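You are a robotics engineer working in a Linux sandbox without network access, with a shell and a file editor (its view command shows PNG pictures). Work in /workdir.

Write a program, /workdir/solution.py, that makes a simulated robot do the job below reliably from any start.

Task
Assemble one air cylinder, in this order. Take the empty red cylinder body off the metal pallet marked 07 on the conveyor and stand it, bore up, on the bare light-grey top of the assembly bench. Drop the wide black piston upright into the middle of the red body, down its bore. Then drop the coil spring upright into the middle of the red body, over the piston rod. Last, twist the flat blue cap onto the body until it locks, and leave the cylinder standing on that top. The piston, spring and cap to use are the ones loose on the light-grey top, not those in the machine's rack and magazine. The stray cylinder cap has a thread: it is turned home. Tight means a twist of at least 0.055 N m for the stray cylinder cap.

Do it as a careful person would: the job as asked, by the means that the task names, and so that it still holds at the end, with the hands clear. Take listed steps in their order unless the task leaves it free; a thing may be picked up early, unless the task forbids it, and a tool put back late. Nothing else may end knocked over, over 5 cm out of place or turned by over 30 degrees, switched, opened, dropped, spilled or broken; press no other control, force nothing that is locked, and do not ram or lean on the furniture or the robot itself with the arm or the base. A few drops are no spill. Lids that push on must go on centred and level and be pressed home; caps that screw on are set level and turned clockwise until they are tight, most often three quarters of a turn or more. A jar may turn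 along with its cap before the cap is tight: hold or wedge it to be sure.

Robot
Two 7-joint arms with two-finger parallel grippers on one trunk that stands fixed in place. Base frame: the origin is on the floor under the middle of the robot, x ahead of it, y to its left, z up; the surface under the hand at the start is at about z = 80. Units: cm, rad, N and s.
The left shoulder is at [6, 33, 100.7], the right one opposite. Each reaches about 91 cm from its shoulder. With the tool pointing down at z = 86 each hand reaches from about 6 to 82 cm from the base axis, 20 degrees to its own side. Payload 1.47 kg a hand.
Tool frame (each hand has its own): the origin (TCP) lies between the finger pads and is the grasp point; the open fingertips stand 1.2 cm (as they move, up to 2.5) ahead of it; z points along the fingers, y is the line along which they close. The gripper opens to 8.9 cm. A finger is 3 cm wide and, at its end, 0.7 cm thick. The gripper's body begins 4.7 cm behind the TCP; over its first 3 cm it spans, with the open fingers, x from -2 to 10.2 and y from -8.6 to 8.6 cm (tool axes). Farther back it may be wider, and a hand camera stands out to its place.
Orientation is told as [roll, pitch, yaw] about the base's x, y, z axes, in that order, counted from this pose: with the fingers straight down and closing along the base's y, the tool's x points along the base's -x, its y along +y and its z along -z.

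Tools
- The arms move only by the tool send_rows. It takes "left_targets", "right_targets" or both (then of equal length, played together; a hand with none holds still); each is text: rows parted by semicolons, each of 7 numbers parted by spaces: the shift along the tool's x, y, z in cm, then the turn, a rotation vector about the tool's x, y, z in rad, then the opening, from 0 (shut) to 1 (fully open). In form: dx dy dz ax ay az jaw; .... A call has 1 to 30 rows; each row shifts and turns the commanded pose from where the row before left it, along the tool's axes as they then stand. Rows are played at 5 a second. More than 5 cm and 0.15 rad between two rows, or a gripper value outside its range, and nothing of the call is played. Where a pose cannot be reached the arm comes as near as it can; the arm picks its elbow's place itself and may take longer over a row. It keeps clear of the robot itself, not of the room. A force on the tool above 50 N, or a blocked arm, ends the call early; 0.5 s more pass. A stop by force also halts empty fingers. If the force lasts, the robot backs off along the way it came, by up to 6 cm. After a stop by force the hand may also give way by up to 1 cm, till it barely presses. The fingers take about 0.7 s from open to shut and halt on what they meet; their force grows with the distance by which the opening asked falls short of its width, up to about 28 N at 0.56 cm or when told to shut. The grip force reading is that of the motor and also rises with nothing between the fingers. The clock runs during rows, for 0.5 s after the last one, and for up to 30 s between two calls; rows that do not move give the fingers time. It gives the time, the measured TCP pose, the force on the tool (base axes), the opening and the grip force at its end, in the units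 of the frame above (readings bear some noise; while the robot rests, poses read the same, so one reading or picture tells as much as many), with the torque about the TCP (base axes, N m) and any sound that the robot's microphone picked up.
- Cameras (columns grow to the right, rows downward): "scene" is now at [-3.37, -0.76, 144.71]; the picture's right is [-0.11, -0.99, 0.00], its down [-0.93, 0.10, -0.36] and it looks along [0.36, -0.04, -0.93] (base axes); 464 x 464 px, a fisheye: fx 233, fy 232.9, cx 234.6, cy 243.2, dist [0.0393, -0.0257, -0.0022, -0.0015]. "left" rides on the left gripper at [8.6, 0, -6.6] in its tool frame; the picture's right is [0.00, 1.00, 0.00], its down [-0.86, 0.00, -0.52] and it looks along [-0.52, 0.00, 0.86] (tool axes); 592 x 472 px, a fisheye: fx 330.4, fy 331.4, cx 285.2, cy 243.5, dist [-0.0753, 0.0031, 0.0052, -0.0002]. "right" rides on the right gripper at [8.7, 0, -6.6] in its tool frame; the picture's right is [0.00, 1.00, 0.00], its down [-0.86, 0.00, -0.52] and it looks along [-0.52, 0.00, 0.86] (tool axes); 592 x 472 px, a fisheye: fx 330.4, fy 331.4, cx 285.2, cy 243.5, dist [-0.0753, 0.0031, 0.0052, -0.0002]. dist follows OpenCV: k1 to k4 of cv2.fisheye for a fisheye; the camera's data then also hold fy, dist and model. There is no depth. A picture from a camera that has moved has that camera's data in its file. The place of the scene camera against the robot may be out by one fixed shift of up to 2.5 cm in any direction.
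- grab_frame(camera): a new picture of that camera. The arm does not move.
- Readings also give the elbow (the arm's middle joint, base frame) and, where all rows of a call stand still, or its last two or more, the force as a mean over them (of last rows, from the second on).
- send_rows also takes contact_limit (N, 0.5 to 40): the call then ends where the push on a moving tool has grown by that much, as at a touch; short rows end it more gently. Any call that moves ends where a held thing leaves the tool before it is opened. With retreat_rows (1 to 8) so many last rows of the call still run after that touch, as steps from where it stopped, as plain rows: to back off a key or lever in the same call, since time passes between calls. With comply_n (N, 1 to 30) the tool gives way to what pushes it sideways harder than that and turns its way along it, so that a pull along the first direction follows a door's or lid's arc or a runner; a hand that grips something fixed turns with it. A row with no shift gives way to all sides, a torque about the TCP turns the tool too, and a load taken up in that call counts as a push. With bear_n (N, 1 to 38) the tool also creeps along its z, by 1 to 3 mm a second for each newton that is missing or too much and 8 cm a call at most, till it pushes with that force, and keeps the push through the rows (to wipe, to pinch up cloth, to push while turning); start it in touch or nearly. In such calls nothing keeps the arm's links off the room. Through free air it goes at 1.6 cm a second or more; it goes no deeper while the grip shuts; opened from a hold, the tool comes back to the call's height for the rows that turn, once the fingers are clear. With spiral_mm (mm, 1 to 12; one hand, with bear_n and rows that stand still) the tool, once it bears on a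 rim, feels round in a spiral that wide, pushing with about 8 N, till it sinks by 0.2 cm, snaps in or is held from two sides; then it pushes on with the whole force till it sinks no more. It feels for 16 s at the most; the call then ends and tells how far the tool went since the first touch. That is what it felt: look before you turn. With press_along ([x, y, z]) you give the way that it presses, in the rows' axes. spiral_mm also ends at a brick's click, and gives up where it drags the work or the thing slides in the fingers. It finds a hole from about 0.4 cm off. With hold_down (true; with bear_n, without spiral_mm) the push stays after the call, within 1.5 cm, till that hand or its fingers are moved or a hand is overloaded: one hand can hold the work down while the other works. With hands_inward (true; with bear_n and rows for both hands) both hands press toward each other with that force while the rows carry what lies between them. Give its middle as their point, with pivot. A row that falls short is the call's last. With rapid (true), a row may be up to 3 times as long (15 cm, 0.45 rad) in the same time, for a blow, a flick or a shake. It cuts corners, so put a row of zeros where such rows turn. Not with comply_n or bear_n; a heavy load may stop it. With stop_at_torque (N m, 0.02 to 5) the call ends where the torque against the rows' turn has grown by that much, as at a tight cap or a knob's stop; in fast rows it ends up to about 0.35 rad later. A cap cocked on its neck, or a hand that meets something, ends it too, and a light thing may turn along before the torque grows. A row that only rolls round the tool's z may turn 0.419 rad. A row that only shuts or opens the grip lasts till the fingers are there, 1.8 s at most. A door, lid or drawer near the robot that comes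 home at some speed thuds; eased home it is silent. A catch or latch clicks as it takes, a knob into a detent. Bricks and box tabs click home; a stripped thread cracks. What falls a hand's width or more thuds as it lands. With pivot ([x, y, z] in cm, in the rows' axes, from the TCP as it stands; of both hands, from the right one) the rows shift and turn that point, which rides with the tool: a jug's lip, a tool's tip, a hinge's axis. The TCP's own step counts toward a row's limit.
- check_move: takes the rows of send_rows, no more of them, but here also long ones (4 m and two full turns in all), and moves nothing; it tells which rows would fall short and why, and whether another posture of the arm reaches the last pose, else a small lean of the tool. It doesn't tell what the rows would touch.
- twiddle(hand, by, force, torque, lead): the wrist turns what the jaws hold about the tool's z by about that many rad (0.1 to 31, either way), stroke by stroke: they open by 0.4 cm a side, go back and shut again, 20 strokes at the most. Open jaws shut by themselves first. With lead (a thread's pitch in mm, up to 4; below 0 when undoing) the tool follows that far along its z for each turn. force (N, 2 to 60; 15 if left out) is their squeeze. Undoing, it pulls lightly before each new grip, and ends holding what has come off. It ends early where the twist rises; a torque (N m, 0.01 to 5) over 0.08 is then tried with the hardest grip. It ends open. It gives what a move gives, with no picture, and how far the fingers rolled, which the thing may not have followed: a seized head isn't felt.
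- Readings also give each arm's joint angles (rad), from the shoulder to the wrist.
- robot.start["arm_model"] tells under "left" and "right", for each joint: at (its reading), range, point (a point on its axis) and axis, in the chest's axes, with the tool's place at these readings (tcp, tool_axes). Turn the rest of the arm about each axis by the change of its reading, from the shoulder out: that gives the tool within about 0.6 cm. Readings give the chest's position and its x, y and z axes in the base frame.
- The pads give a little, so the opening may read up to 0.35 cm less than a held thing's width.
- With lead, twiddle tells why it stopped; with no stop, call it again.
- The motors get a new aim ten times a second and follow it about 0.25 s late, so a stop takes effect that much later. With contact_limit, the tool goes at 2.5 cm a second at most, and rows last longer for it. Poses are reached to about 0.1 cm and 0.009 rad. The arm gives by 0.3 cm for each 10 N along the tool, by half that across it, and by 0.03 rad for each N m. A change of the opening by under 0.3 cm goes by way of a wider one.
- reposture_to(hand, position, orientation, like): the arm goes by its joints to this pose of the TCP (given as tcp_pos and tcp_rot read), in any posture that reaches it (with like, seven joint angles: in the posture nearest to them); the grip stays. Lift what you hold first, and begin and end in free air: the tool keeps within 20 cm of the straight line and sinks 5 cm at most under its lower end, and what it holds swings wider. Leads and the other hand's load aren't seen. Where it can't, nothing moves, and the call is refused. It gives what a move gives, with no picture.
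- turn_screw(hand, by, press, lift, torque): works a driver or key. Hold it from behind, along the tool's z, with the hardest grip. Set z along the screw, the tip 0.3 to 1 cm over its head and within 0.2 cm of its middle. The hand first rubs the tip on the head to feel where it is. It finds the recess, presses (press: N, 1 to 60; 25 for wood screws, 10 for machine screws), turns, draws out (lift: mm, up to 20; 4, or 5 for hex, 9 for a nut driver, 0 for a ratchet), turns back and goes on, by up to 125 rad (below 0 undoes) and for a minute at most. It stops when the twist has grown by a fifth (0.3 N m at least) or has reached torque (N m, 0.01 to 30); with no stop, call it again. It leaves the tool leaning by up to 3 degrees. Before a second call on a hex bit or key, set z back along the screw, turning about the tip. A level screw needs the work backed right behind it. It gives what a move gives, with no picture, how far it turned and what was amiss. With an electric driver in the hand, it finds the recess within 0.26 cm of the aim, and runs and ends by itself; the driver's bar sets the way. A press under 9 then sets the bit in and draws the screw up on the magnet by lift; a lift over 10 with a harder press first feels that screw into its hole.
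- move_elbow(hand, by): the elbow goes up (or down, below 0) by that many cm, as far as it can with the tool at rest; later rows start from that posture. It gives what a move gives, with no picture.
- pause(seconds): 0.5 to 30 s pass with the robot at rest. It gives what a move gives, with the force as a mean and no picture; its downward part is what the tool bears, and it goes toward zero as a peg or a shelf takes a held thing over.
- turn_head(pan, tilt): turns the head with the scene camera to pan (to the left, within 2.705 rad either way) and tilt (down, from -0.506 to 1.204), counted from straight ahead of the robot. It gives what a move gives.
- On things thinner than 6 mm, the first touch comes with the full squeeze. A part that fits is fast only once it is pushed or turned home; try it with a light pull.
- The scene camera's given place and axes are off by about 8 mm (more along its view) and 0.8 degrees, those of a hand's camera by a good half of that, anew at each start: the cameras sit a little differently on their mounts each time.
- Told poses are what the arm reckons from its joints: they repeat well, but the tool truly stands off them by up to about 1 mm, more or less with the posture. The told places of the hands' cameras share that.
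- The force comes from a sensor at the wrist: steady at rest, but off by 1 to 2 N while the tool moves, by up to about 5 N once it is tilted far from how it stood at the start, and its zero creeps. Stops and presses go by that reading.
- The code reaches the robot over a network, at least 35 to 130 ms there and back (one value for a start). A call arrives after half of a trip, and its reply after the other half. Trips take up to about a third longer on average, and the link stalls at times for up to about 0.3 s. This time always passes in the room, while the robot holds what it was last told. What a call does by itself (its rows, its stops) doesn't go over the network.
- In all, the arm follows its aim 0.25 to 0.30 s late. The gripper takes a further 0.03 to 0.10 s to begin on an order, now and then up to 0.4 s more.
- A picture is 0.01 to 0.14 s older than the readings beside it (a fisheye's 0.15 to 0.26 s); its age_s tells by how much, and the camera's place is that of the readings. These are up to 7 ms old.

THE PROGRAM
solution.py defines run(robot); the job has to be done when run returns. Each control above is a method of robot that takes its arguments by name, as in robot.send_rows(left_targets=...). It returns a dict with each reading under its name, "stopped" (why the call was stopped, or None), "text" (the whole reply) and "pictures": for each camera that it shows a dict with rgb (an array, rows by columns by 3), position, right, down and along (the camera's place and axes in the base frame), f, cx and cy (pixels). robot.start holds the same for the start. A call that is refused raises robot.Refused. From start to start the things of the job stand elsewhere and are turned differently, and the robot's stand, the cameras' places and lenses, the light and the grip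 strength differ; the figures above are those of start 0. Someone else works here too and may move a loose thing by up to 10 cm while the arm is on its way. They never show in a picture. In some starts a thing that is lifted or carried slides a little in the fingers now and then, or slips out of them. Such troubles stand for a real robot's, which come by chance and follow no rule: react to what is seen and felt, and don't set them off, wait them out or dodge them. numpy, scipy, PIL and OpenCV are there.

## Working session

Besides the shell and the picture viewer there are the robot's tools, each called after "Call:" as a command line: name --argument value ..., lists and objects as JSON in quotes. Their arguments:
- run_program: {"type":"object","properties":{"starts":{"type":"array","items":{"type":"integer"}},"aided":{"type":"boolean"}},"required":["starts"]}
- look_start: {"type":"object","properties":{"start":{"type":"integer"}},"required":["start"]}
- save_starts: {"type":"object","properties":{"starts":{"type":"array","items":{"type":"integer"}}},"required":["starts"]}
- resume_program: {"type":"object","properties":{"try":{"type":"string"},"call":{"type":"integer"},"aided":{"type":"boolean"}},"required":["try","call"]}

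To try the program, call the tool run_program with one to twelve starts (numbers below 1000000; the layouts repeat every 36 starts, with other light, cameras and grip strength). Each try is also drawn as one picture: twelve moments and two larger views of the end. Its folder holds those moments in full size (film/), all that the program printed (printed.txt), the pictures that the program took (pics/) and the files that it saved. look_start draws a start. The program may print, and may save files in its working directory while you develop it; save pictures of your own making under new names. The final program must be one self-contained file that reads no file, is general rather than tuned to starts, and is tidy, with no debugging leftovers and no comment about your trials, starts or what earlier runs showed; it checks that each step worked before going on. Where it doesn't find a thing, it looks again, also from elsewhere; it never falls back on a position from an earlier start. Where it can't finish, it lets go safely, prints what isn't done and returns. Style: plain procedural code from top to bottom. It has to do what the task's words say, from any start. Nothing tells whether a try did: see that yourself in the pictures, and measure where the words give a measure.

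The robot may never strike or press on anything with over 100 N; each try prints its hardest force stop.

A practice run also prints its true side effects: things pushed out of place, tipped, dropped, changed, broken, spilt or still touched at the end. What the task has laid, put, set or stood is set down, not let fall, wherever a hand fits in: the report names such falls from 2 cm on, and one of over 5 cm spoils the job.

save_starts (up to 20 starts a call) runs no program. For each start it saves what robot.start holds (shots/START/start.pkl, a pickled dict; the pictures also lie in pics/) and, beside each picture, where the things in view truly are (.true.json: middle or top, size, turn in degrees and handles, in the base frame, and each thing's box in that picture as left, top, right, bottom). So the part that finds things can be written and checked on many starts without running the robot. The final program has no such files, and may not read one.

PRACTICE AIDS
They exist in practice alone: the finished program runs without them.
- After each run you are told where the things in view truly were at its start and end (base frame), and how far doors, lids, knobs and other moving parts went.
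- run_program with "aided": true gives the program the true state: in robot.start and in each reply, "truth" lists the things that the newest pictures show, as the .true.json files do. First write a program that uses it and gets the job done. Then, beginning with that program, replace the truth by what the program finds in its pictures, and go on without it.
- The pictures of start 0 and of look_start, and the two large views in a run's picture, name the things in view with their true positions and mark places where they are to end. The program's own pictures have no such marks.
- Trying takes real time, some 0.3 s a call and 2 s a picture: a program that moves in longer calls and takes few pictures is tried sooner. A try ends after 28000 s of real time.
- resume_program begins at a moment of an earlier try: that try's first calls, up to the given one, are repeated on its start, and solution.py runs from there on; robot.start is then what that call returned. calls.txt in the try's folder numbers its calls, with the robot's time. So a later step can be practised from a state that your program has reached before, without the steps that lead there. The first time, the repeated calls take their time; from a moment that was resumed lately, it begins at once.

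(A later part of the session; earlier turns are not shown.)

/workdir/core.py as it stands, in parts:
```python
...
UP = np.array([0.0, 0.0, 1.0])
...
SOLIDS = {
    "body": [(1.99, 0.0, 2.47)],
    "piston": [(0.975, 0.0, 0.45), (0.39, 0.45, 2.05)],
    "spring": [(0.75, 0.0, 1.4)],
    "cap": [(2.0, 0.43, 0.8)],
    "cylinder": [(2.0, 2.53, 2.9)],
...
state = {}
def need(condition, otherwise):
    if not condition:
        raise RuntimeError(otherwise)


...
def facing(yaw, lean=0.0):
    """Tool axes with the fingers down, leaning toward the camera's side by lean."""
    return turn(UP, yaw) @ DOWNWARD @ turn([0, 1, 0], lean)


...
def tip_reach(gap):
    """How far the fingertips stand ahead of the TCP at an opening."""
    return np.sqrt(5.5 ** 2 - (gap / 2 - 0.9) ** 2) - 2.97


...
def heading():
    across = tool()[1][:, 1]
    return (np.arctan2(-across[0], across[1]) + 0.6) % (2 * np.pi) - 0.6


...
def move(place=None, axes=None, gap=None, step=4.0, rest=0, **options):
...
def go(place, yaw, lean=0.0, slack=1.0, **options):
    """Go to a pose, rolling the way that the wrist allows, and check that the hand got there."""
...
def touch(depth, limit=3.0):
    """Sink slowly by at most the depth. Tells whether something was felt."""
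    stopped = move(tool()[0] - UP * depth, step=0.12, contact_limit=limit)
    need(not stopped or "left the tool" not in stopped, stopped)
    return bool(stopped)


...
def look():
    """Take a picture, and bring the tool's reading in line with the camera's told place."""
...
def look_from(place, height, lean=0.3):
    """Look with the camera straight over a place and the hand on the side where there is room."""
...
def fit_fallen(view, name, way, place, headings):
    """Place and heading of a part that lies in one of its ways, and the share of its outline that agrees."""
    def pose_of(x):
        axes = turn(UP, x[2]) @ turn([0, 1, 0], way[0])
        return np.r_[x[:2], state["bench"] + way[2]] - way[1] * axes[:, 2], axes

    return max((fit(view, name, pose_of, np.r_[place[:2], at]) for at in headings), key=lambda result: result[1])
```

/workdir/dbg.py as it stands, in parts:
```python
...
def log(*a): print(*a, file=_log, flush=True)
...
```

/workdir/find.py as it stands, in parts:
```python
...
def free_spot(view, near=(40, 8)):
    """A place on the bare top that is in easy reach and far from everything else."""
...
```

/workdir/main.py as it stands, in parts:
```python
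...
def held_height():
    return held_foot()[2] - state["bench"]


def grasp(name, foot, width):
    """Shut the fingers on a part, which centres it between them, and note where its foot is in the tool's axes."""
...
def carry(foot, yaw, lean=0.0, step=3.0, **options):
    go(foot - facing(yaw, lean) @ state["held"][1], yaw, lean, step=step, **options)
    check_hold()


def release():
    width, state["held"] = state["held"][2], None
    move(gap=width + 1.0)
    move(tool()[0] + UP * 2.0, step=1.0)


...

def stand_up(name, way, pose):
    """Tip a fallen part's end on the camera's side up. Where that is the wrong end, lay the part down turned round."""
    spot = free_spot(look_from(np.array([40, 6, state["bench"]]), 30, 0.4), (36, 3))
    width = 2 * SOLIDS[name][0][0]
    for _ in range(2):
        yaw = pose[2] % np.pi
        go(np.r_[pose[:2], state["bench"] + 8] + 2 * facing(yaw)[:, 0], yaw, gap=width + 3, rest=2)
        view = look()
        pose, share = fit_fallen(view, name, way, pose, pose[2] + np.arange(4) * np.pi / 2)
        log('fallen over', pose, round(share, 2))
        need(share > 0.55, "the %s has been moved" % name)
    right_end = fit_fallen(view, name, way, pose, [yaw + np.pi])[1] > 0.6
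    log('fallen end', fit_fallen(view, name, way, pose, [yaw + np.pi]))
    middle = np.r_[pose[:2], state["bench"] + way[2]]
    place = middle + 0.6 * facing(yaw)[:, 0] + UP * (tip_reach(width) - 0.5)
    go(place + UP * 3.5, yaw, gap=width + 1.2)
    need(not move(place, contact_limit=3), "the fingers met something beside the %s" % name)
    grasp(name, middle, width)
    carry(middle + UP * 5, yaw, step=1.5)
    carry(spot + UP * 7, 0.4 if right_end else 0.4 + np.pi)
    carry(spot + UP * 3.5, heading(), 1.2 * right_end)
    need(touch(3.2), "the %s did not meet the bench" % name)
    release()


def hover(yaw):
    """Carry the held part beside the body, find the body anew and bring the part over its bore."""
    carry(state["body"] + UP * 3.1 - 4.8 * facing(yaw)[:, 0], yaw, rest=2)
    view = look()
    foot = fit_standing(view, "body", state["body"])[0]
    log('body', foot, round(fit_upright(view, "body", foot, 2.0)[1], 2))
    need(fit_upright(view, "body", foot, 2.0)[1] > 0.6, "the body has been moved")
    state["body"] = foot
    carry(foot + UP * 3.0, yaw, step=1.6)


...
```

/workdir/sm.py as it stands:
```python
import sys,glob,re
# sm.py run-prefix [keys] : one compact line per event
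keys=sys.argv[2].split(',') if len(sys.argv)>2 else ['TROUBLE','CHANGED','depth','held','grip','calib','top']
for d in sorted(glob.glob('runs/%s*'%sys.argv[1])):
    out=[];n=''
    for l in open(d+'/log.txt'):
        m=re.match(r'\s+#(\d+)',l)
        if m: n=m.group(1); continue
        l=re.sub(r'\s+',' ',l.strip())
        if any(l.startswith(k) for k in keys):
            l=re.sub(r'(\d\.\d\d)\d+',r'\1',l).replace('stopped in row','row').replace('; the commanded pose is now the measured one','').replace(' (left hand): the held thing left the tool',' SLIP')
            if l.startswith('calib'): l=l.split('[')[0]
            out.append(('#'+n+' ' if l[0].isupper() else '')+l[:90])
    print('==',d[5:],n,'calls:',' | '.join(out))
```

```bash
cd /workdir; python3 - <<'E'
s=open('main.py').read()
a=s.index('def stand_up(');b=s.index('def hover')
s=s[:a]+'''def stand_up(name, way, pose):
    """Tip a fallen part's end on the camera's side up. Where that is the wrong end, lay the part down turned round."""
    room = free_spot(look_from(np.array([40, 4, state["bench"]]), 30, 0.4), (40, 2))
    state["spare"] = room + 4.5 * facing(0.4)[:, 0]
    width = 2 * SOLIDS[name][0][0]
    for _ in range(2):
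        yaw = pose[2] % np.pi
        go(np.r_[pose[:2], state["bench"] + 8] + 2 * facing(yaw)[:, 0], yaw, gap=width + 3, rest=2)
        view = look()
        pose, share = fit_fallen(view, name, way, pose, pose[2] + np.arange(4) * np.pi / 2)
        log('fallen over', pose, round(share, 2))
        need(share > 0.55, "the %s has been moved" % name)
    right_end = fit_fallen(view, name, way, pose, [yaw + np.pi])[1] > 0.6
    log('fallen end', fit_fallen(view, name, way, pose, [yaw + np.pi]))
    middle = np.r_[pose[:2], state["bench"] + way[2]]
    place = middle + 0.6 * facing(yaw)[:, 0] + UP * (tip_reach(width) - 0.5)
    go(place + UP * 3.5, yaw, gap=width + 1.2)
    need(not move(place, contact_limit=3), "the fingers met something beside the %s" % name)
    grasp(name, middle, width)
    carry(middle + UP * 5, yaw, step=1.5)
    carry(state["spare"] + UP * 7, 0.4 if right_end else 0.4 + np.pi)
    carry(state["spare"] + UP * 4.5, heading(), 1.2 * right_end)
    need(touch(4.2) and held_height() < width / 2 + 1.2, "the %s did not meet the bench" % name)
    log('fallen height', round(held_height(), 2), state["spare"])
    release()


'''+s[b:]
open('main.py','w').write(s)
E
cat core.py find.py main.py t11.py dbg.py > solution.py; python3 -m py_compile solution.py; for d in runs/027*; do grep -h "torque" $d/log.txt | tail -1 | sed 's/.*F \(\[[^]]*\]\) T \(\[[^]]*\]\).*stopped in row \([0-9]*\).*/\1 \2 row \3/'; done
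```

```text
[-0.2, 0.4, 2.7] [0.08, 0.07, 0.0] row 6
[-0.6, 0.6, 2.1] [0.03, -0.02, 0.0] row 6
[0.2, 0.2, 1.7] [0.05, 0.05, -0.01] row 6
[-0.3, 0.4, 1.8] [0.03, 0.03, 0.01] row 6
[-0.1, 0.3, 1.3] [0.0, 0.04, 0.0] row 6
[-0.5, 0.7, 2.2] [0.03, 0.03, 0.01] row 6
[-0.9, 0.4, 3.1] [-0.02, 0.08, 0.0] row 6
[0.0, 1.0, 1.9] [-0.04, 0.09, 0.01] row 6
[-0.9, 0.6, 3.0] [0.05, 0.0, 0.01] row 6
[-0.6, 0.2, 1.6] [0.06, 0.0, -0.01] row 6
[-0.4, 0.2, 2.6] [0.06, 0.04, 0.0] row 6
[-0.6, 0.4, 2.5] [0.03, -0.04, 0.0] row 6
```

Call:
run_program --starts '[1041,1046]' --aided true

```text
start 1041: the program ran to its end; ended at 963 s after 575 calls; force stops 0; side effects: spring tipped; spring is still touched; picture: runs/029_start1041/film.png
truly, at the start (base frame, cm): wide-bore cylinder body middle [64.7, 36.5, 98.1], turned -78.0 degrees; bench top top [36.5, -37.3, 80.0], turned -90.0 degrees; wide piston middle [45.4, 19.1, 81.0], turned 146.0 degrees; coil spring middle [47.0, -7.3, 80.7], turned 10.0 degrees; stray cylinder cap middle [48.5, -2.3, 80.4], turned -90.0 degrees; right plug front thumb screw middle [63.4, -18.8, 86.0], turned to 0.0 degrees (shut 0.0, open 270.0); right signal plug middle [65.7, -18.8, 85.1], turned -90.0 degrees; right signal cable middle [69.1, -16.1, 86.2]
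truly, at the end (base frame, cm): wide-bore cylinder body middle [44.1, 6.5, 81.2], turned -89.0 degrees; bench top top [36.5, -37.3, 80.0], turned -90.0 degrees; wide piston middle [44.0, 6.5, 81.3], turned 33.0 degrees; coil spring middle [12.5, 1.4, 74.7], turned 70.0 degrees; stray cylinder cap middle [48.5, -2.3, 80.4], turned -90.0 degrees; right plug front thumb screw middle [63.4, -18.8, 86.0], turned to 0.0 degrees (shut 0.0, open 270.0); right signal plug middle [65.7, -18.8, 85.1], turned -90.0 degrees; right plug rear thumb screw middle [68.0, -18.8, 86.0], turned to 0.0 degrees (shut 0.0, open 270.0); right signal cable middle [69.1, -16.1, 86.2]; left signal plug middle [65.7, 16.7, 85.1], turned -90.0 degrees; gauge lever middle [60.7, -47.2, 94.0], turned to -0.0 degrees (shut 0.0, open 55.0); left signal cable middle [69.0, 20.1, 85.8]; spring shuttle middle [84.9, -22.9, 81.5], slid to 0.0 (shut 0.0, open 7.6); gauge zero key middle [66.0, -51.7, 96.1], slid to -0.0 (shut 0.0, open 0.3); gauge foot middle [65.8, -50.7, 84.8], slid to -0.0 (shut 0.0, open 5.8)
truly, parts that move: right plug front thumb screw turns from 0 (shut) to 270 (open) degrees: 0 at the start, 0 to 0 on the way, 0 at the end; gauge lever turns from 0 (shut) to 55 (open) degrees: -0 at the start, -0 to -0 on the way, -0 at the end; left plug front thumb screw turns from 0 (shut) to 270 (open) degrees: 0 at the start, 0 to 0 on the way, 0 at the end; left plug rear thumb screw turns from 0 (shut) to 270 (open) degrees: 0 at the start, 0 to 0 on the way, 0 at the end; right plug rear thumb screw turns from 0 (shut) to 270 (open) degrees: 0 at the start, 0 to 0 on the way, 0 at the end; spring shuttle slides from 0 (shut) to 76 (open) mm: 0 at the start, 0 to 0 on the way, 0 at the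 end; left clamp knob turns from 0 (shut) to 90 (open) degrees: 0 at the start, 0 to 0 on the way, 0 at the end; stopper pin slides from 0 (shut) to 17 (open) mm: 0 at the start, 0 to 0 on the way, 0 at the end
<lambda>: the body is not in the fingers
stand_body: the body had fallen over
stand_body: stopped in row 3 (left hand): the held thing left the tool
stand_body: the body had fallen over
stand_body: the body had fallen over
True
drop_in: stopped in row 11 (left hand): the held thing left the tool
True
drop_in: the spring is not in the fingers
drop_in: the spring is not to be seen on the bench top
drop_in: the spring is not to be seen on the bench top
drop_in: the spring is not to be seen on the bench top
drop_in: the spring is not to be seen on the bench top
drop_in: the spring is not to be seen on the bench top
drop_in: the spring is not to be seen on the bench top
drop_in: the spring is not to be seen on the bench top
drop_in: the spring has been moved
drop_in: the spring is not to be seen on the bench top
False

start 1046: the program ran to its end; ended at 554 s after 331 calls; force stops 0; side effects: spring tipped; picture: runs/029_start1046/film.png
truly, at the start (base frame, cm): wide-bore cylinder body middle [64.8, 36.5, 98.1], turned -78.0 degrees; bench top top [36.5, -37.3, 80.0], turned -90.0 degrees; wide piston middle [34.4, 11.8, 81.0], turned -77.0 degrees; coil spring middle [40.9, -10.4, 80.7], turned 163.0 degrees
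truly, at the end (base frame, cm): wide-bore cylinder body middle [28.6, 2.4, 81.2], turned 119.0 degrees; bench top top [36.5, -37.3, 80.0], turned -90.0 degrees; wide piston middle [28.6, 2.4, 81.3], turned 119.0 degrees; coil spring middle [28.7, 2.4, 81.5], turned 125.0 degrees; stray cylinder cap middle [48.5, -2.4, 80.4], turned -90.0 degrees; left signal plug middle [65.7, 16.7, 85.1], turned -90.0 degrees; gauge lever middle [60.6, -47.3, 94.0], turned to -0.0 degrees (shut 0.0, open 55.0); right plug front thumb screw middle [63.4, -18.8, 86.0], turned to 0.0 degrees (shut 0.0, open 270.0); right signal plug middle [65.7, -18.8, 85.1], turned -90.0 degrees; left signal cable middle [69.0, 20.1, 85.8]; right signal cable middle [69.1, -16.1, 86.2]; right plug rear thumb screw middle [68.0, -18.8, 86.0], turned to 0.0 degrees (shut 0.0, open 270.0); gauge zero key middle [66.0, -51.7, 96.1], slid to -0.0 (shut 0.0, open 0.3)
truly, parts that move: gauge lever turns from 0 (shut) to 55 (open) degrees: -0 at the start, -0 to -0 on the way, -0 at the end; left plug front thumb screw turns from 0 (shut) to 270 (open) degrees: 0 at the start, 0 to 0 on the way, 0 at the end; right plug front thumb screw turns from 0 (shut) to 270 (open) degrees: 0 at the start, 0 to 0 on the way, 0 at the end; left plug rear thumb screw turns from 0 (shut) to 270 (open) degrees: 0 at the start, 0 to 0 on the way, 0 at the end; right plug rear thumb screw turns from 0 (shut) to 270 (open) degrees: 0 at the start, 0 to 0 on the way, 0 at the end; spring shuttle slides from 0 (shut) to 76 (open) mm: 0 at the start, 0 to 0 on the way, 0 at the end; left clamp knob turns from 0 (shut) to 90 (open) degrees: 0 at the start, 0 to 0 on the way, 0 at the end; stopper pin slides from 0 (shut) to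 17 (open) mm: 0 at the start, 0 to 0 on the way, 0 at the end
stand_body: the body had fallen over
stand_body: the body had fallen over
True
drop_in: the piston had fallen over
drop_in: the piston had fallen over
True
drop_in: the spring had fallen over
True
```

```bash
cd /workdir; python3 sm.py 029 TROUBLE,CHANGED,fallen,T | sed 's/ | /\n/g' | grep -v "fallen over \[\|fallen end" | cut -c1-110 | head -60
```

```text
== 029_start1041 575 calls: #51 CHANGED body ([41.9, 9.6, 81.2], 0) ([36.9, 13.6, 81.2], 0)
#54 TROUBLE the body is not in the fingers
#78 T laid body [39.8, 2.9, 82.0] yaw -4.0 tilt 90
fallen body [39.91 2.81 1.50] 0.97 (1.57, 1.23, 2.0)
fallen height 1.97 [34.05 -8.55 79.98]
#100 TROUBLE the body had fallen over
fallen body [34.14 -8.53 0.40] 0.97 (1.57, 1.23, 2.0)
#122 TROUBLE row 3 SLIP
fallen body [31.74 -4.49 3.51] 0.21 (1.57, 1.23, 2.0)
fallen body [31.92 -4.42 -0.00] 1.0 (3.14, 1.23, 1.23)
fallen height 2.28 [35.75 0.34 79.98]
#150 CHANGED body ([35.7, 0.4, 82.3], 111) ([36.3, 0.2, 82.0], 90)
#151 TROUBLE the body had fallen over
fallen body [36.34 0.12 0.38] 0.97 (1.57, 1.23, 2.0)
fallen height 1.9 [39.25 4.24 79.98]
#176 CHANGED body ([39.6, 4.4, 81.9], 24) ([39.7, 5.0, 81.2], 0)
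#177 TROUBLE the body had fallen over
#222 T laid piston [32.8, 3.9, 80.7] yaw 106.0 tilt 109
fallen piston [32.40 3.43 0.72] 1.0 (1.92, 0.45, 0.92)
#245 TROUBLE row 11 SLIP
#273 CHANGED piston ([44.2, 6.5, 82.3], 0) ([44.0, 6.5, 81.3], 0)
#292 T laid spring [36.4, -3.1, 80.8] yaw 122.0 tilt 90
fallen spring [36.45 -3.16 2.11] 0.76 (1.57, 0.7, 0.75)
#312 TROUBLE the spring is not in the fingers
fallen spring [55.60 25.51 0.00] 0.41 (1.57, 0.7, 0.75)
fallen spring [55.70 25.56 1.52] 0.44 (1.57, 0.7, 0.75)
fallen spring [ 53.53 -24.17 -0.00] 0.45 (1.57, 0.7, 0.75)
fallen spring [ 57.91 -15.36 3.30] 0.61 (1.57, 0.7, 0.75)
fallen spring [ 53.88 -12.06 0.67] 0.34 (1.57, 0.7, 0.75)
#341 TROUBLE the spring is not to be seen on the bench top
fallen spring [55.70 25.62 0.00] 0.34 (1.57, 0.7, 0.75)
fallen spring [ 53.30 -24.66 2.59] 0.44 (1.57, 0.7, 0.75)
fallen spring [55.60 25.07 2.45] 0.37 (1.57, 0.7, 0.75)
fallen spring [ 57.91 -15.26 0.14] 0.54 (1.57, 0.7, 0.75)
fallen spring [ 53.86 -12.46 1.16] 0.37 (1.57, 0.7, 0.75)
#369 TROUBLE the spring is not to be seen on the bench top
fallen spring [55.68 25.54 1.57] 0.4 (1.57, 0.7, 0.75)
fallen spring [ 57.86 -15.35 1.72] 0.54 (1.57, 0.7, 0.75)
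fallen spring [55.71 25.53 1.57] 0.4 (1.57, 0.7, 0.75)
fallen spring [ 53.40 -24.57 1.56] 0.41 (1.57, 0.7, 0.75)
fallen spring [55.31 1.59 2.85] 0.29 (1.57, 0.7, 0.75)
#397 TROUBLE the spring is not to be seen on the bench top
fallen spring [55.62 25.45 1.58] 0.39 (1.57, 0.7, 0.75)
fallen spring [55.67 25.59 0.01] 0.34 (1.57, 0.7, 0.75)
fallen spring [ 57.86 -15.39 1.72] 0.59 (1.57, 0.7, 0.75)
fallen spring [42.41 5.29 0.75] 0.29 (1.57, 0.7, 0.75)
fallen spring [62.62 19.66 0.01] 0.22 (1.57, 0.7, 0.75)
#425 TROUBLE the spring is not to be seen on the bench top
fallen spring [55.60 25.42 1.55] 0.4 (1.57, 0.7, 0.75)
fallen spring [ 53.50 -24.08 0.00] 0.41 (1.57, 0.7, 0.75)
fallen spring [55.74 25.59 1.57] 0.41 (1.57, 0.7, 0.75)
fallen spring [ 57.96 -15.30 0.17] 0.5 (1.57, 0.7, 0.75)
fallen spring [ 59.76 -10.42 1.56] 0.54 (1.57, 0.7, 0.75)
#453 TROUBLE the spring is not to be seen on the bench top
fallen spring [55.66 25.54 0.01] 0.39 (1.57, 0.7, 0.75)
fallen spring [ 53.39 -24.57 1.56] 0.48 (1.57, 0.7, 0.75)
fallen spring [55.7 25.60 0.01] 0.39 (1.57, 0.7, 0.75)
fallen spring [59.10 -5.54 0.37] 0.66 (1.57, 0.7, 0.75)
fallen spring [54.18 0.92 0.43] 0.32 (1.57, 0.7, 0.75)
#481 TROUBLE the spring is not to be seen on the bench top
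```

```bash
cd /workdir && ls && cat build.sh && wc -l core.py find.py main.py dbg.py && cat core.py
```

```text
__pycache__
build.sh
calx.py
calx2.py
cam0.py
core.py
crop.py
dbg.py
det0.py
det1.py
ev.sh
find.py
find_v1.py
fit0.py
helix.py
hp.py
kin.py
lg.sh
lib0.py
main.py
main_v1.py
mont.py
o1.py
o2.py
o3.py
o4.py
o5.py
o6.py
o7.py
o8.pkl
o8.py
o9.py
off.py
old
pics
runs
shots
sm.py
sol_keep.py
solution.py
start0
t1.py
t10.py
t11.py
t12.py
t2.py
t3.py
t4.py
t5.py
t6.py
t7.py
t8.py
t9.py
tab.py
up.py
v
x21.npy
cat core.py find.py main.py dbg.py > solution.py && python3 -m pyflakes solution.py 2>/dev/null; python3 -m py_compile solution.py
  305 core.py
  132 find.py
  367 main.py
   51 dbg.py
  855 total
"""Assembles one air cylinder with the left hand and its camera. Lengths are in cm, angles in rad."""
import numpy as np
import cv2
from scipy.ndimage import gaussian_filter1d, gaussian_gradient_magnitude, label, map_coordinates
from scipy.optimize import least_squares
from scipy.spatial.transform import Rotation

UP = np.array([0.0, 0.0, 1.0])
DOWNWARD = np.diag([-1.0, 1.0, -1.0])
CAMERA = np.array([8.6, 0.0, -6.6])
SHOULDER = np.array([6.0, 33.0])
HOME = [42.0, 12.0, 110.0]
FULL_GAP = 8.88
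CELL = 0.1
ATTEMPTS = 10

# Each part as coaxial cylinders (radius, bottom, top) over its foot. "cylinder" is the cap on the body.
SOLIDS = {
    "body": [(1.99, 0.0, 2.47)],
    "piston": [(0.975, 0.0, 0.45), (0.39, 0.45, 2.05)],
    "spring": [(0.75, 0.0, 1.4)],
    "cap": [(2.0, 0.43, 0.8)],
    "cylinder": [(2.0, 2.53, 2.9)],
}
# Edges on the body's top (radius, height, 1 where the red lies inside the edge).
RINGS = {"body": [(1.225, 2.43, 1), (1.07, 2.43, -1), (1.73, 2.47, -1)]}
# Height at which a part shows in a view from above.
LEVEL = {"body": 1.2, "piston": 0.5, "spring": 0.7, "cap": 0.6, "cylinder": 2.7}
# Width in the fingers, opening on the way down, height of the fingertips, places along the fingers' width.
GRIP = {
    "body": {"width": 4.0, "open": 5.6, "tips": 0.9, "offsets": (0.0,)},
    "piston": {"width": 0.77, "open": 2.6, "tips": 1.25, "offsets": (0.7, 0.0, -0.8)},
    "spring": {"width": 1.48, "open": 2.4, "tips": 0.7, "offsets": (0.7, 0.0, -0.8)},
    "cap": {"width": 4.0, "open": 5.0, "tips": 0.47, "offsets": (0.0,)},
}
# Ways to lie after a fall: the axis's angle from upright, and a point on the axis (over the foot, over the bench).
FALLEN = {
    "body": [(np.pi / 2, 1.23, 2.0), (np.pi, 1.23, 1.23)],
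    "piston": [(1.92, 0.45, 0.92)],
    "spring": [(np.pi / 2, 0.7, 0.75)],
}
state = {}


def need(condition, otherwise):
    if not condition:
        raise RuntimeError(otherwise)


# ---------------------------------------------------------------- the arm

def turn(axis, angle):
    return Rotation.from_rotvec(np.asarray(axis, float) * angle).as_matrix()


def facing(yaw, lean=0.0):
    """Tool axes with the fingers down, leaning toward the camera's side by lean."""
    return turn(UP, yaw) @ DOWNWARD @ turn([0, 1, 0], lean)


def finger_gap():
    return state["reply"]["left_finger_gap"]


def tip_reach(gap):
    """How far the fingertips stand ahead of the TCP at an opening."""
    return np.sqrt(5.5 ** 2 - (gap / 2 - 0.9) ** 2) - 2.97


def tool():
    axes = Rotation.from_euler("xyz", state["reply"]["left_tcp_rot"]).as_matrix() @ DOWNWARD
    return np.array(state["reply"]["left_tcp_pos"]) + state["drift"], axes


def heading():
    across = tool()[1][:, 1]
    return (np.arctan2(-across[0], across[1]) + 0.6) % (2 * np.pi) - 0.6


def tip_height():
    return tool()[0][2] - tip_reach(finger_gap())


def play(rows, **options):
    """Send rows of six numbers with the present opening. Gives the reason of a stop, or None."""
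    for first in range(0, len(rows), 30):
        text = "; ".join(" ".join("%.5f" % v for v in [*row, state["jaw"]]) for row in rows[first:first + 30])
        state["reply"] = state["robot"].send_rows(left_targets=text, **options)
        if state["reply"]["stopped"]:
            return state["reply"]["stopped"]
    return None


def move(place=None, axes=None, gap=None, step=4.0, rest=0, **options):
    start, begin = tool()
    way = np.zeros(3) if place is None else place - start
    spin = np.zeros(3) if axes is None else Rotation.from_matrix(begin.T @ axes).as_rotvec()
    if gap is not None:
        state["jaw"] = gap / FULL_GAP
    count = int(max(1, np.ceil(np.linalg.norm(way) / step), np.ceil(np.linalg.norm(spin) / 0.14)))
    rows = [[*((begin @ turn(spin, i / count)).T @ way / count), *(spin / count)] for i in range(count)]
    return play(rows + [[0] * 6] * rest, **options)


def go(place, yaw, lean=0.0, slack=1.0, **options):
    """Go to a pose, rolling the way that the wrist allows, and check that the hand got there."""
    if abs(yaw - heading()) > 2.5:
        go((tool()[0] + place) / 2, (yaw + heading()) / 2, lean, 8.0)
    stopped = move(place, facing(yaw, lean), **options)
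    need(not stopped, stopped)
    need(np.linalg.norm(tool()[0] - place) < slack, "the arm fell short")


def rise(height):
    place = tool()[0]
    if place[2] < state["bench"] + height - 0.5:
        move(np.r_[place[:2], state["bench"] + height], step=2.0)


def touch(depth, limit=3.0):
    """Sink slowly by at most the depth. Tells whether something was felt."""
    stopped = move(tool()[0] - UP * depth, step=0.12, contact_limit=limit)
    need(not stopped or "left the tool" not in stopped, stopped)
    return bool(stopped)


def twist(angles, force, **options):
    """Roll clockwise, row by row, while pushing down."""
    return play([[0, 0, 0, 0, 0, angle] for angle in angles], bear_n=force, **options)


def set_posture(hand, place, axes, like):
    angles = Rotation.from_matrix(axes @ DOWNWARD).as_euler("xyz")
    state["reply"] = state["robot"].reposture_to(hand=hand, position=place, orientation=angles.tolist(), like=like)


def go_home():
    """Bring the arm high over the bench, in the posture from which the wrist rolls freely."""
    rise(30)
    move(np.array(HOME))
    set_posture("left", HOME, facing(np.pi, 0.3), [0.5, 0, 0, 1.8, 0, 1.3, 0.5])


# ---------------------------------------------------------------- the camera

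def told_axes(picture):
    u, _, vt = np.linalg.svd(np.stack([picture["right"], picture["down"], picture["along"]], 1))
    return u @ vt


def mounted(picture, error):
    """A picture with its camera's place and axes corrected by a shift and a turn."""
    told = told_axes(picture)
    return dict(picture, origin=picture["position"] + told @ error[:3], axes=told @ turn(error[3:], 1))


def project(view, points):
    local = (np.asarray(points) - view["origin"]) @ view["axes"]
    radius = np.hypot(local[..., 0], local[..., 1]) + 1e-9
    angle = np.arctan2(radius, local[..., 2])
    scale = angle * np.polyval([*view["dist"][::-1], 1.0], angle ** 2) / radius
    return local[..., :2] * scale[..., None] * [view["f"], view["fy"]] + [view["cx"], view["cy"]]


def unhidden(view):
    """Mask of the pixels that show neither the gripper nor the lens's rim."""
    mask = np.zeros(view["rgb"].shape[:2], np.uint8)
    cv2.circle(mask, (int(view["cx"]), int(view["cy"])), int(view["f"] * 0.97), 1, -1)
    place, axes = view["tool"]
    half, tip = finger_gap() / 2, tip_reach(finger_gap())
    boxes = [(1.55, half - 0.05, half + 0.8, tip + 0.05, -4), (1.5, half, half + 1.4, tip - 1.1, -4),
             (1.8, half, half + 2.0, tip - 3.4, -4.7), (1.8, half, half + 5.0, tip - 4.4, -4.7),
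             (2.6, 0, 5.5, -4.2, -5)]
    for side in (-1, 1):
        for x, y0, y1, z0, z1 in boxes:
            corners = np.array([[a, side * b, c] for a in (-x, x) for b in (y0, y1) for c in (z0, z1)])
            hull = cv2.convexHull(project(view, place + corners @ axes.T).round().astype(np.int32))
            cv2.fillConvexPoly(mask, hull, 0)
    return cv2.erode(mask, np.ones((5, 5), np.uint8)) > 0


def look():
    """Take a picture, and bring the tool's reading in line with the camera's told place."""
    picture = state["robot"].grab_frame(camera="left")["pictures"]["left"]
    view = mounted(picture, state["mount"])
    view["tool"] = tool()
    if state["seat"]:
        seat, seat_axes = state["seat"]
        axes = told_axes(picture) @ seat_axes.T
        view["tool"] = picture["position"] - axes @ seat, axes
        state["drift"] = view["tool"][0] - state["reply"]["left_tcp_pos"]
    view["free"] = unhidden(view)
    return view


def look_from(place, height, lean=0.3):
    """Look with the camera straight over a place and the hand on the side where there is room."""
    near = place[0] < 30 or np.linalg.norm(place[:2] - SHOULDER) < 38
    yaw = 0.1 if near and height < 25 else np.pi
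    target = place + UP * height - facing(yaw, lean) @ CAMERA
    rise(min(target[2] - state["bench"], 7))
    go(target, yaw, lean, slack=8.0, rest=2)
    return look()


# ---------------------------------------------------------------- fitting outlines

def likeness(view, name):
    """Picture, in linear light, that is higher on a part than around it."""
    if name not in view:
        light = (view["rgb"].astype(np.float32) / 255) ** 2.2
        light /= np.median(light[view["free"]])
        weights = {"body": [1, -1, 0], "cap": [-1, 0, 0], "cylinder": [-1, 0, 0]}.get(name, [-1 / 3] * 3)
        view[name] = light @ np.array(weights, np.float32)
    return view[name]


def outline(view, name, foot, axes, rings):
    """Points of a part's visible edges: in its own axes, in the picture, and normals that point off the part."""
    angles = np.linspace(0, 2 * np.pi, 72, endpoint=False)
    pieces = [(r, z0, z1, 1) for r, z0, z1 in SOLIDS[name]]
    if rings and (view["origin"] - foot) @ axes[:, 2] > 5:
        pieces += [(r, z, z, sign) for r, z, sign in RINGS.get(name, [])]
    loops = []
    for r, z0, z1, sign in pieces:
        own = np.vstack([np.c_[r * np.cos(angles), r * np.sin(angles), np.full(72, z)] for z in (z0, z1)])
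        pixels = project(view, foot + own @ axes.T)
        order = cv2.convexHull(pixels.astype(np.float32), returnPoints=False)[:, 0]
        order = np.r_[order, order[0]]
        way = np.r_[0, np.cumsum(np.linalg.norm(np.diff(pixels[order], axis=0), axis=1))]
        at = np.linspace(0, way[-1], max(20, int(way[-1] / 3)), endpoint=False)
        table = np.c_[own, pixels][order]
        here, ahead, behind = (np.stack([np.interp((at + d) % way[-1], way, column) for column in table.T], 1)
                               for d in (0, 1.5, -1.5))
        normal = sign * (ahead - behind)[:, [4, 3]] * [1, -1]
        loops.append(np.c_[here, normal / np.linalg.norm(normal, axis=1)[:, None]])
    solids = [loop[:, 3:5].astype(np.float32) for loop in loops[:len(SOLIDS[name])]]
    for i in range(len(solids)):
        for other in solids[:i] + solids[i + 1:]:
            loops[i] = loops[i][[cv2.pointPolygonTest(other, (u, v), True) < -1.5 for u, v in loops[i][:, 3:5]]]
    points = np.vstack(loops)
    seen = map_coordinates(view["free"].astype(np.uint8), points[:, [4, 3]].T, order=0) > 0
    return points[seen, :3], points[seen, 3:5], points[seen, 5:]


def edges(view, name, foot, axes, reach, rings):
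    """Measured edges near the expected ones: own points, normals, places along the normals, number looked for."""
    own, pixels, normal = outline(view, name, foot, axes, rings)
    picture = likeness(view, name)
    steps = np.arange(-reach - 2, reach + 2.01, 0.25)
    profile = 0
    for aside in (-1, 0, 1):
        spots = pixels[:, None] + steps[:, None] * normal[:, None] + aside * (normal[:, ::-1] * [-1, 1])[:, None]
        profile = profile + map_coordinates(picture, [spots[..., 1], spots[..., 0]], order=1, mode="nearest") / 3
    fall = -4 * gaussian_filter1d(profile, 3, axis=1, order=1, mode="nearest")
    peak = (fall[:, 8:-8] >= fall[:, 7:-9]) & (fall[:, 8:-8] >= fall[:, 9:-7])
    strength = fall[:, 8:-8] * peak
    if name == "spring":
        # Of the coil's many edges the outermost strong one is its outline.
        strength = (strength > 0.45 * strength.max(1, keepdims=True, initial=0)) * np.arange(1, peak.shape[1] + 1)
    best, each = np.argmax(strength, 1) + 8, np.arange(len(own))
    before, top, after = (fall[each, best + d] for d in (-1, 0, 1))
    offset = steps[best] + 0.125 * np.clip((before - after) / np.minimum(before - 2 * top + after, -1e-6), -1, 1)
    good = peak[each, best - 8] & (top > 0.012)
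    return own[good], normal[good], ((pixels * normal).sum(1) + offset)[good], len(own)


def fit(view, name, pose_of, guess, reaches=(8, 4, 2), stiffness=0.1):
    """Fit the numbers of pose_of to a part's edges. Gives them and the share of the outline that agrees."""
    numbers, share = np.r_[guess, 0.0], 0.0
    for reach in reaches:
        own, normal, found, sought = edges(view, name, *pose_of(numbers[:-1]), reach, reach < 5)
        if len(own) < 8:
            return numbers[:-1], 0.0

        def misses(x):
            foot, axes = pose_of(x[:-1])
            return (project(view, foot + own @ axes.T) * normal).sum(1) - found - x[-1]

        numbers = least_squares(lambda x: np.r_[misses(x), stiffness * (x[:-1] - guess), 4 * x[-1]], numbers,
                                loss="cauchy", f_scale=max(0.4, reach / 5)).x
        share = (np.abs(misses(numbers)) < 0.9).sum() / sought
    return numbers[:-1], share


def fit_standing(view, name, foot):
    """Foot of an upright part near a rough place of known height, and the share of its outline that agrees."""
    fits = [fit(view, name, lambda x: (np.r_[x, foot[2]], np.eye(3)), foot[:2] + aside)
            for aside in ((0, 0), (0.35, 0), (-0.35, 0), (0, 0.35), (0, -0.35))]
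    place, share = max(fits, key=lambda result: result[1])
    return np.r_[place, foot[2]], share


def fit_upright(view, name, foot, stiffness):
    """The same for an upright part of unknown height."""
    return fit(view, name, lambda x: (x, np.eye(3)), foot, (10, 6, 4, 2), stiffness)


def fit_fallen(view, name, way, place, headings):
    """Place and heading of a part that lies in one of its ways, and the share of its outline that agrees."""
    def pose_of(x):
        axes = turn(UP, x[2]) @ turn([0, 1, 0], way[0])
        return np.r_[x[:2], state["bench"] + way[2]] - way[1] * axes[:, 2], axes

    return max((fit(view, name, pose_of, np.r_[place[:2], at]) for at in headings), key=lambda result: result[1])
```

```bash
cd /workdir && cat find.py
```

```text
# ---------------------------------------------------------------- finding things

def plan_view(view, centre, half):
    """The picture laid out on a level plane through the centre: colours, mask of what is seen, places."""
    span = np.arange(-half, half + CELL / 2, CELL)
    places = centre + np.stack(np.broadcast_arrays(span[:, None], span[None], 0.0), -1)
    pixels = project(view, places).astype(np.float32)
    colours = cv2.remap(view["rgb"].astype(np.float32) + 4, pixels, None, cv2.INTER_LINEAR, None, cv2.BORDER_REPLICATE)
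    seen = cv2.remap(view["free"].astype(np.uint8), pixels, None, cv2.INTER_NEAREST) > 0
    return colours / np.median(view["rgb"][view["free"]] + 4.0, axis=0), seen, places


def disc(radius):
    size = 2 * int(round(radius / CELL)) + 1
    return cv2.getStructuringElement(cv2.MORPH_ELLIPSE, (size, size))


def roughness(colours):
    return gaussian_gradient_magnitude(np.log(colours.mean(2)), 1.5) / CELL


def learn_top(view):
    """Widen the known outline of the bench top by the largest plain patch in a view from above."""
    colours, seen, places = plan_view(view, np.r_[view["origin"][:2], state["bench"]], 28)
    plain = cv2.morphologyEx((seen & (roughness(colours) < 0.1)).astype(np.uint8), cv2.MORPH_OPEN, disc(1.0))
    patches = label(plain)[0]
    patch = patches == 1 + np.argmax(np.bincount(patches.ravel(), minlength=2)[1:])
    points = places[patch, :2].astype(np.float32)
    state["top"] = cv2.convexHull(np.vstack([points, state["top"]]))[:, 0]


def inside_top(place):
    return cv2.pointPolygonTest(state["top"], (float(place[0]), float(place[1])), True)


def coloured_blobs(view, name, centre, half):
    """Middles and widths of the red or blue blobs on a level plane, largest first."""
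    colours, seen, places = plan_view(view, centre, half)
    red, green, blue = np.moveaxis(colours, 2, 0)
    mask = red > 1.7 * np.maximum(green, blue) if name == "body" else (blue > 2 * red) & (blue > 1.3 * green)
    mask = cv2.morphologyEx((mask & seen).astype(np.uint8), cv2.MORPH_CLOSE, disc(0.2))
    blobs = []
    for contour in cv2.findContours(mask, cv2.RETR_EXTERNAL, cv2.CHAIN_APPROX_NONE)[0]:
        (column, row), sides, _ = cv2.minAreaRect(contour)
        area = cv2.contourArea(contour)
        if min(sides) * CELL > 1.2 and area > 0.55 * sides[0] * sides[1] and max(sides) < 2.2 * min(sides):
            blobs.append((area, places[0, 0] + CELL * np.array([row, column, 0]), (min(sides) + 1) * CELL))
    return [blob[1:] for blob in sorted(blobs, key=lambda blob: -blob[0])]


def dark_spots(view, centre, half):
    """Small uncoloured spots that are darker than what lies round them: place, depth and how alone each stands."""
    colours, seen, places = plan_view(view, centre, half)
    grey = colours.mean(2)
    coloured = cv2.morphologyEx((np.ptp(colours, axis=2) > 0.55 * (grey + 0.3)).astype(np.uint8), cv2.MORPH_CLOSE, disc(1.3))
    grey[cv2.dilate(coloured, disc(0.1)) > 0] = np.median(grey)
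    middle, smooth = cv2.GaussianBlur(grey, (0, 0), 0.35 / CELL), cv2.GaussianBlur(grey, (0, 0), 0.15 / CELL)
    angles = np.linspace(0, 2 * np.pi, 16, endpoint=False)
    steps = np.round(1.6 / CELL * np.c_[np.cos(angles), np.sin(angles)]).astype(int)
    ring = np.array([np.roll(smooth, step, (0, 1)) for step in steps])
    around = np.minimum(np.maximum(ring[:8], ring[8:]).min(0), np.sort(ring, 0)[5])
    depth = (1 - middle / around) * cv2.erode(seen.astype(np.uint8), disc(1.0), borderValue=0)
    peaks = (depth == cv2.dilate(depth, disc(1.2))) & (depth > 0.18)
    ring = np.sort(ring[:, peaks], 0)
    alone = (ring[1] - middle[peaks]) / (ring[12] - middle[peaks])
    return zip(places[peaks], depth[peaks], alone)


def sighted(view, name, centre, half):
    """Scores and rough places of what may be the named part on the bench top or just beside it, likeliest first."""
    centre = np.r_[centre[:2], state["bench"] + LEVEL[name]]
    if name in ("piston", "spring"):
        spots = [(alone, place) for place, depth, alone in dark_spots(view, centre, half)
                 if (depth > 0.5 if name == "piston" else depth < 0.66)]
    else:
        spots = [(1.0, place) for place, width in coloured_blobs(view, name, centre, half) if 2.2 < width < 5.6]
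    spots = [(score + np.clip(0.2 * inside_top(place), -0.3, 0), np.r_[place[:2], state["bench"]])
             for score, place in spots if inside_top(place) > -6.5]
    return sorted(spots, key=lambda spot: -spot[0])


def free_spot(view, near=(40, 8)):
    """A place on the bare top that is in easy reach and far from everything else."""
    colours, seen, places = plan_view(view, np.array([40.0, 8.0, state["bench"]]), 20)
    plain = (seen & (roughness(colours) < 0.15)).astype(np.uint8)
    room = cv2.distanceTransform(plain, cv2.DIST_L2, 5) * CELL
    merit = np.minimum(room, 7.0) - 0.2 * np.linalg.norm(places[..., :2] - near, axis=2)
    best = np.unravel_index(np.argmax(merit), merit.shape)
    need(room[best] > 3.5 and inside_top(places[best]) > 4, "no free place on the bench top")
    return places[best]


def clear_grip(view, name, foot):
    """Yaw and offset along the fingers' width that keep the open hand clear of the part's neighbours."""
    colours, seen, places = plan_view(view, foot, 6)
    near = (places - foot)[..., :2]
    top = np.zeros(seen.shape, np.uint8)
    cv2.fillConvexPoly(top, ((state["top"] - places[0, 0, :2]) / CELL)[:, ::-1].round().astype(np.int32), 1)
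    outside = cv2.distanceTransform(1 - top, cv2.DIST_L2, 5) * CELL
    apart = np.linalg.norm(near, axis=2) > SOLIDS[name][0][0] + 0.45
    clutter = (roughness(colours) > 0.5) & seen & apart & (cv2.erode(top, disc(0.4)) > 0)
    choices = []
    for yaw in np.arange(0, 2.7, 0.2):
        axes = facing(yaw)
        along, across = np.moveaxis(near @ axes[:2, :2], 2, 0)
        overhang = max(0.0, -inside_top(foot + 10 * axes[:, 0]) - 1) * (yaw > 1.6)
        for rank, offset in enumerate(GRIP[name]["offsets"]):
            beside = np.maximum(np.abs(along + offset) - 1.5, 0)
            beyond = np.maximum(np.abs(np.abs(across) - GRIP[name]["open"] / 2 - 0.7) - 0.7, 0)
            clearance = np.hypot(beside, beyond)
            crowding = 10 * np.maximum(0.8 - clearance[clutter], 0).sum() * CELL ** 2 + outside[clearance == 0].max()
            tried = sum(3 * max(0.0, 1 - abs(yaw - at) - abs(offset - by) / 2) for at, by in state["blocked"])
            choices.append((crowding + overhang + tried + 0.3 * rank + 0.2 * abs(yaw - 1.2), yaw, offset))
    return min(choices)[1:]


def contents(view, foot):
    """What shows in the body's bore from straight above: its red floor, the piston, or the spring round the rod."""
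    colours, _, places = plan_view(view, foot + UP * 2.1, 1.2)
    apart = np.linalg.norm((places - foot)[..., :2], axis=2)
    red, green, _ = np.median(colours[apart < 0.8], axis=0)
    rod = np.median(colours[apart < 0.3, 1])
    angles = np.linspace(0, 2 * np.pi, 24, endpoint=False)
    middles = np.argwhere(apart < 0.36).T[:, :, None]
    rings = map_coordinates(colours[..., 1], middles + 0.68 / CELL * np.array([[np.cos(angles)], [np.sin(angles)]]), order=1)
    ring = np.percentile(rings, 25, axis=1).max()
    log('contents', round(red / green, 2), round(ring / rod, 2))
    if red > 2.5 * green:
        return []
    return ["piston", "spring"] if ring > 0.5 * rod else ["piston"]
```

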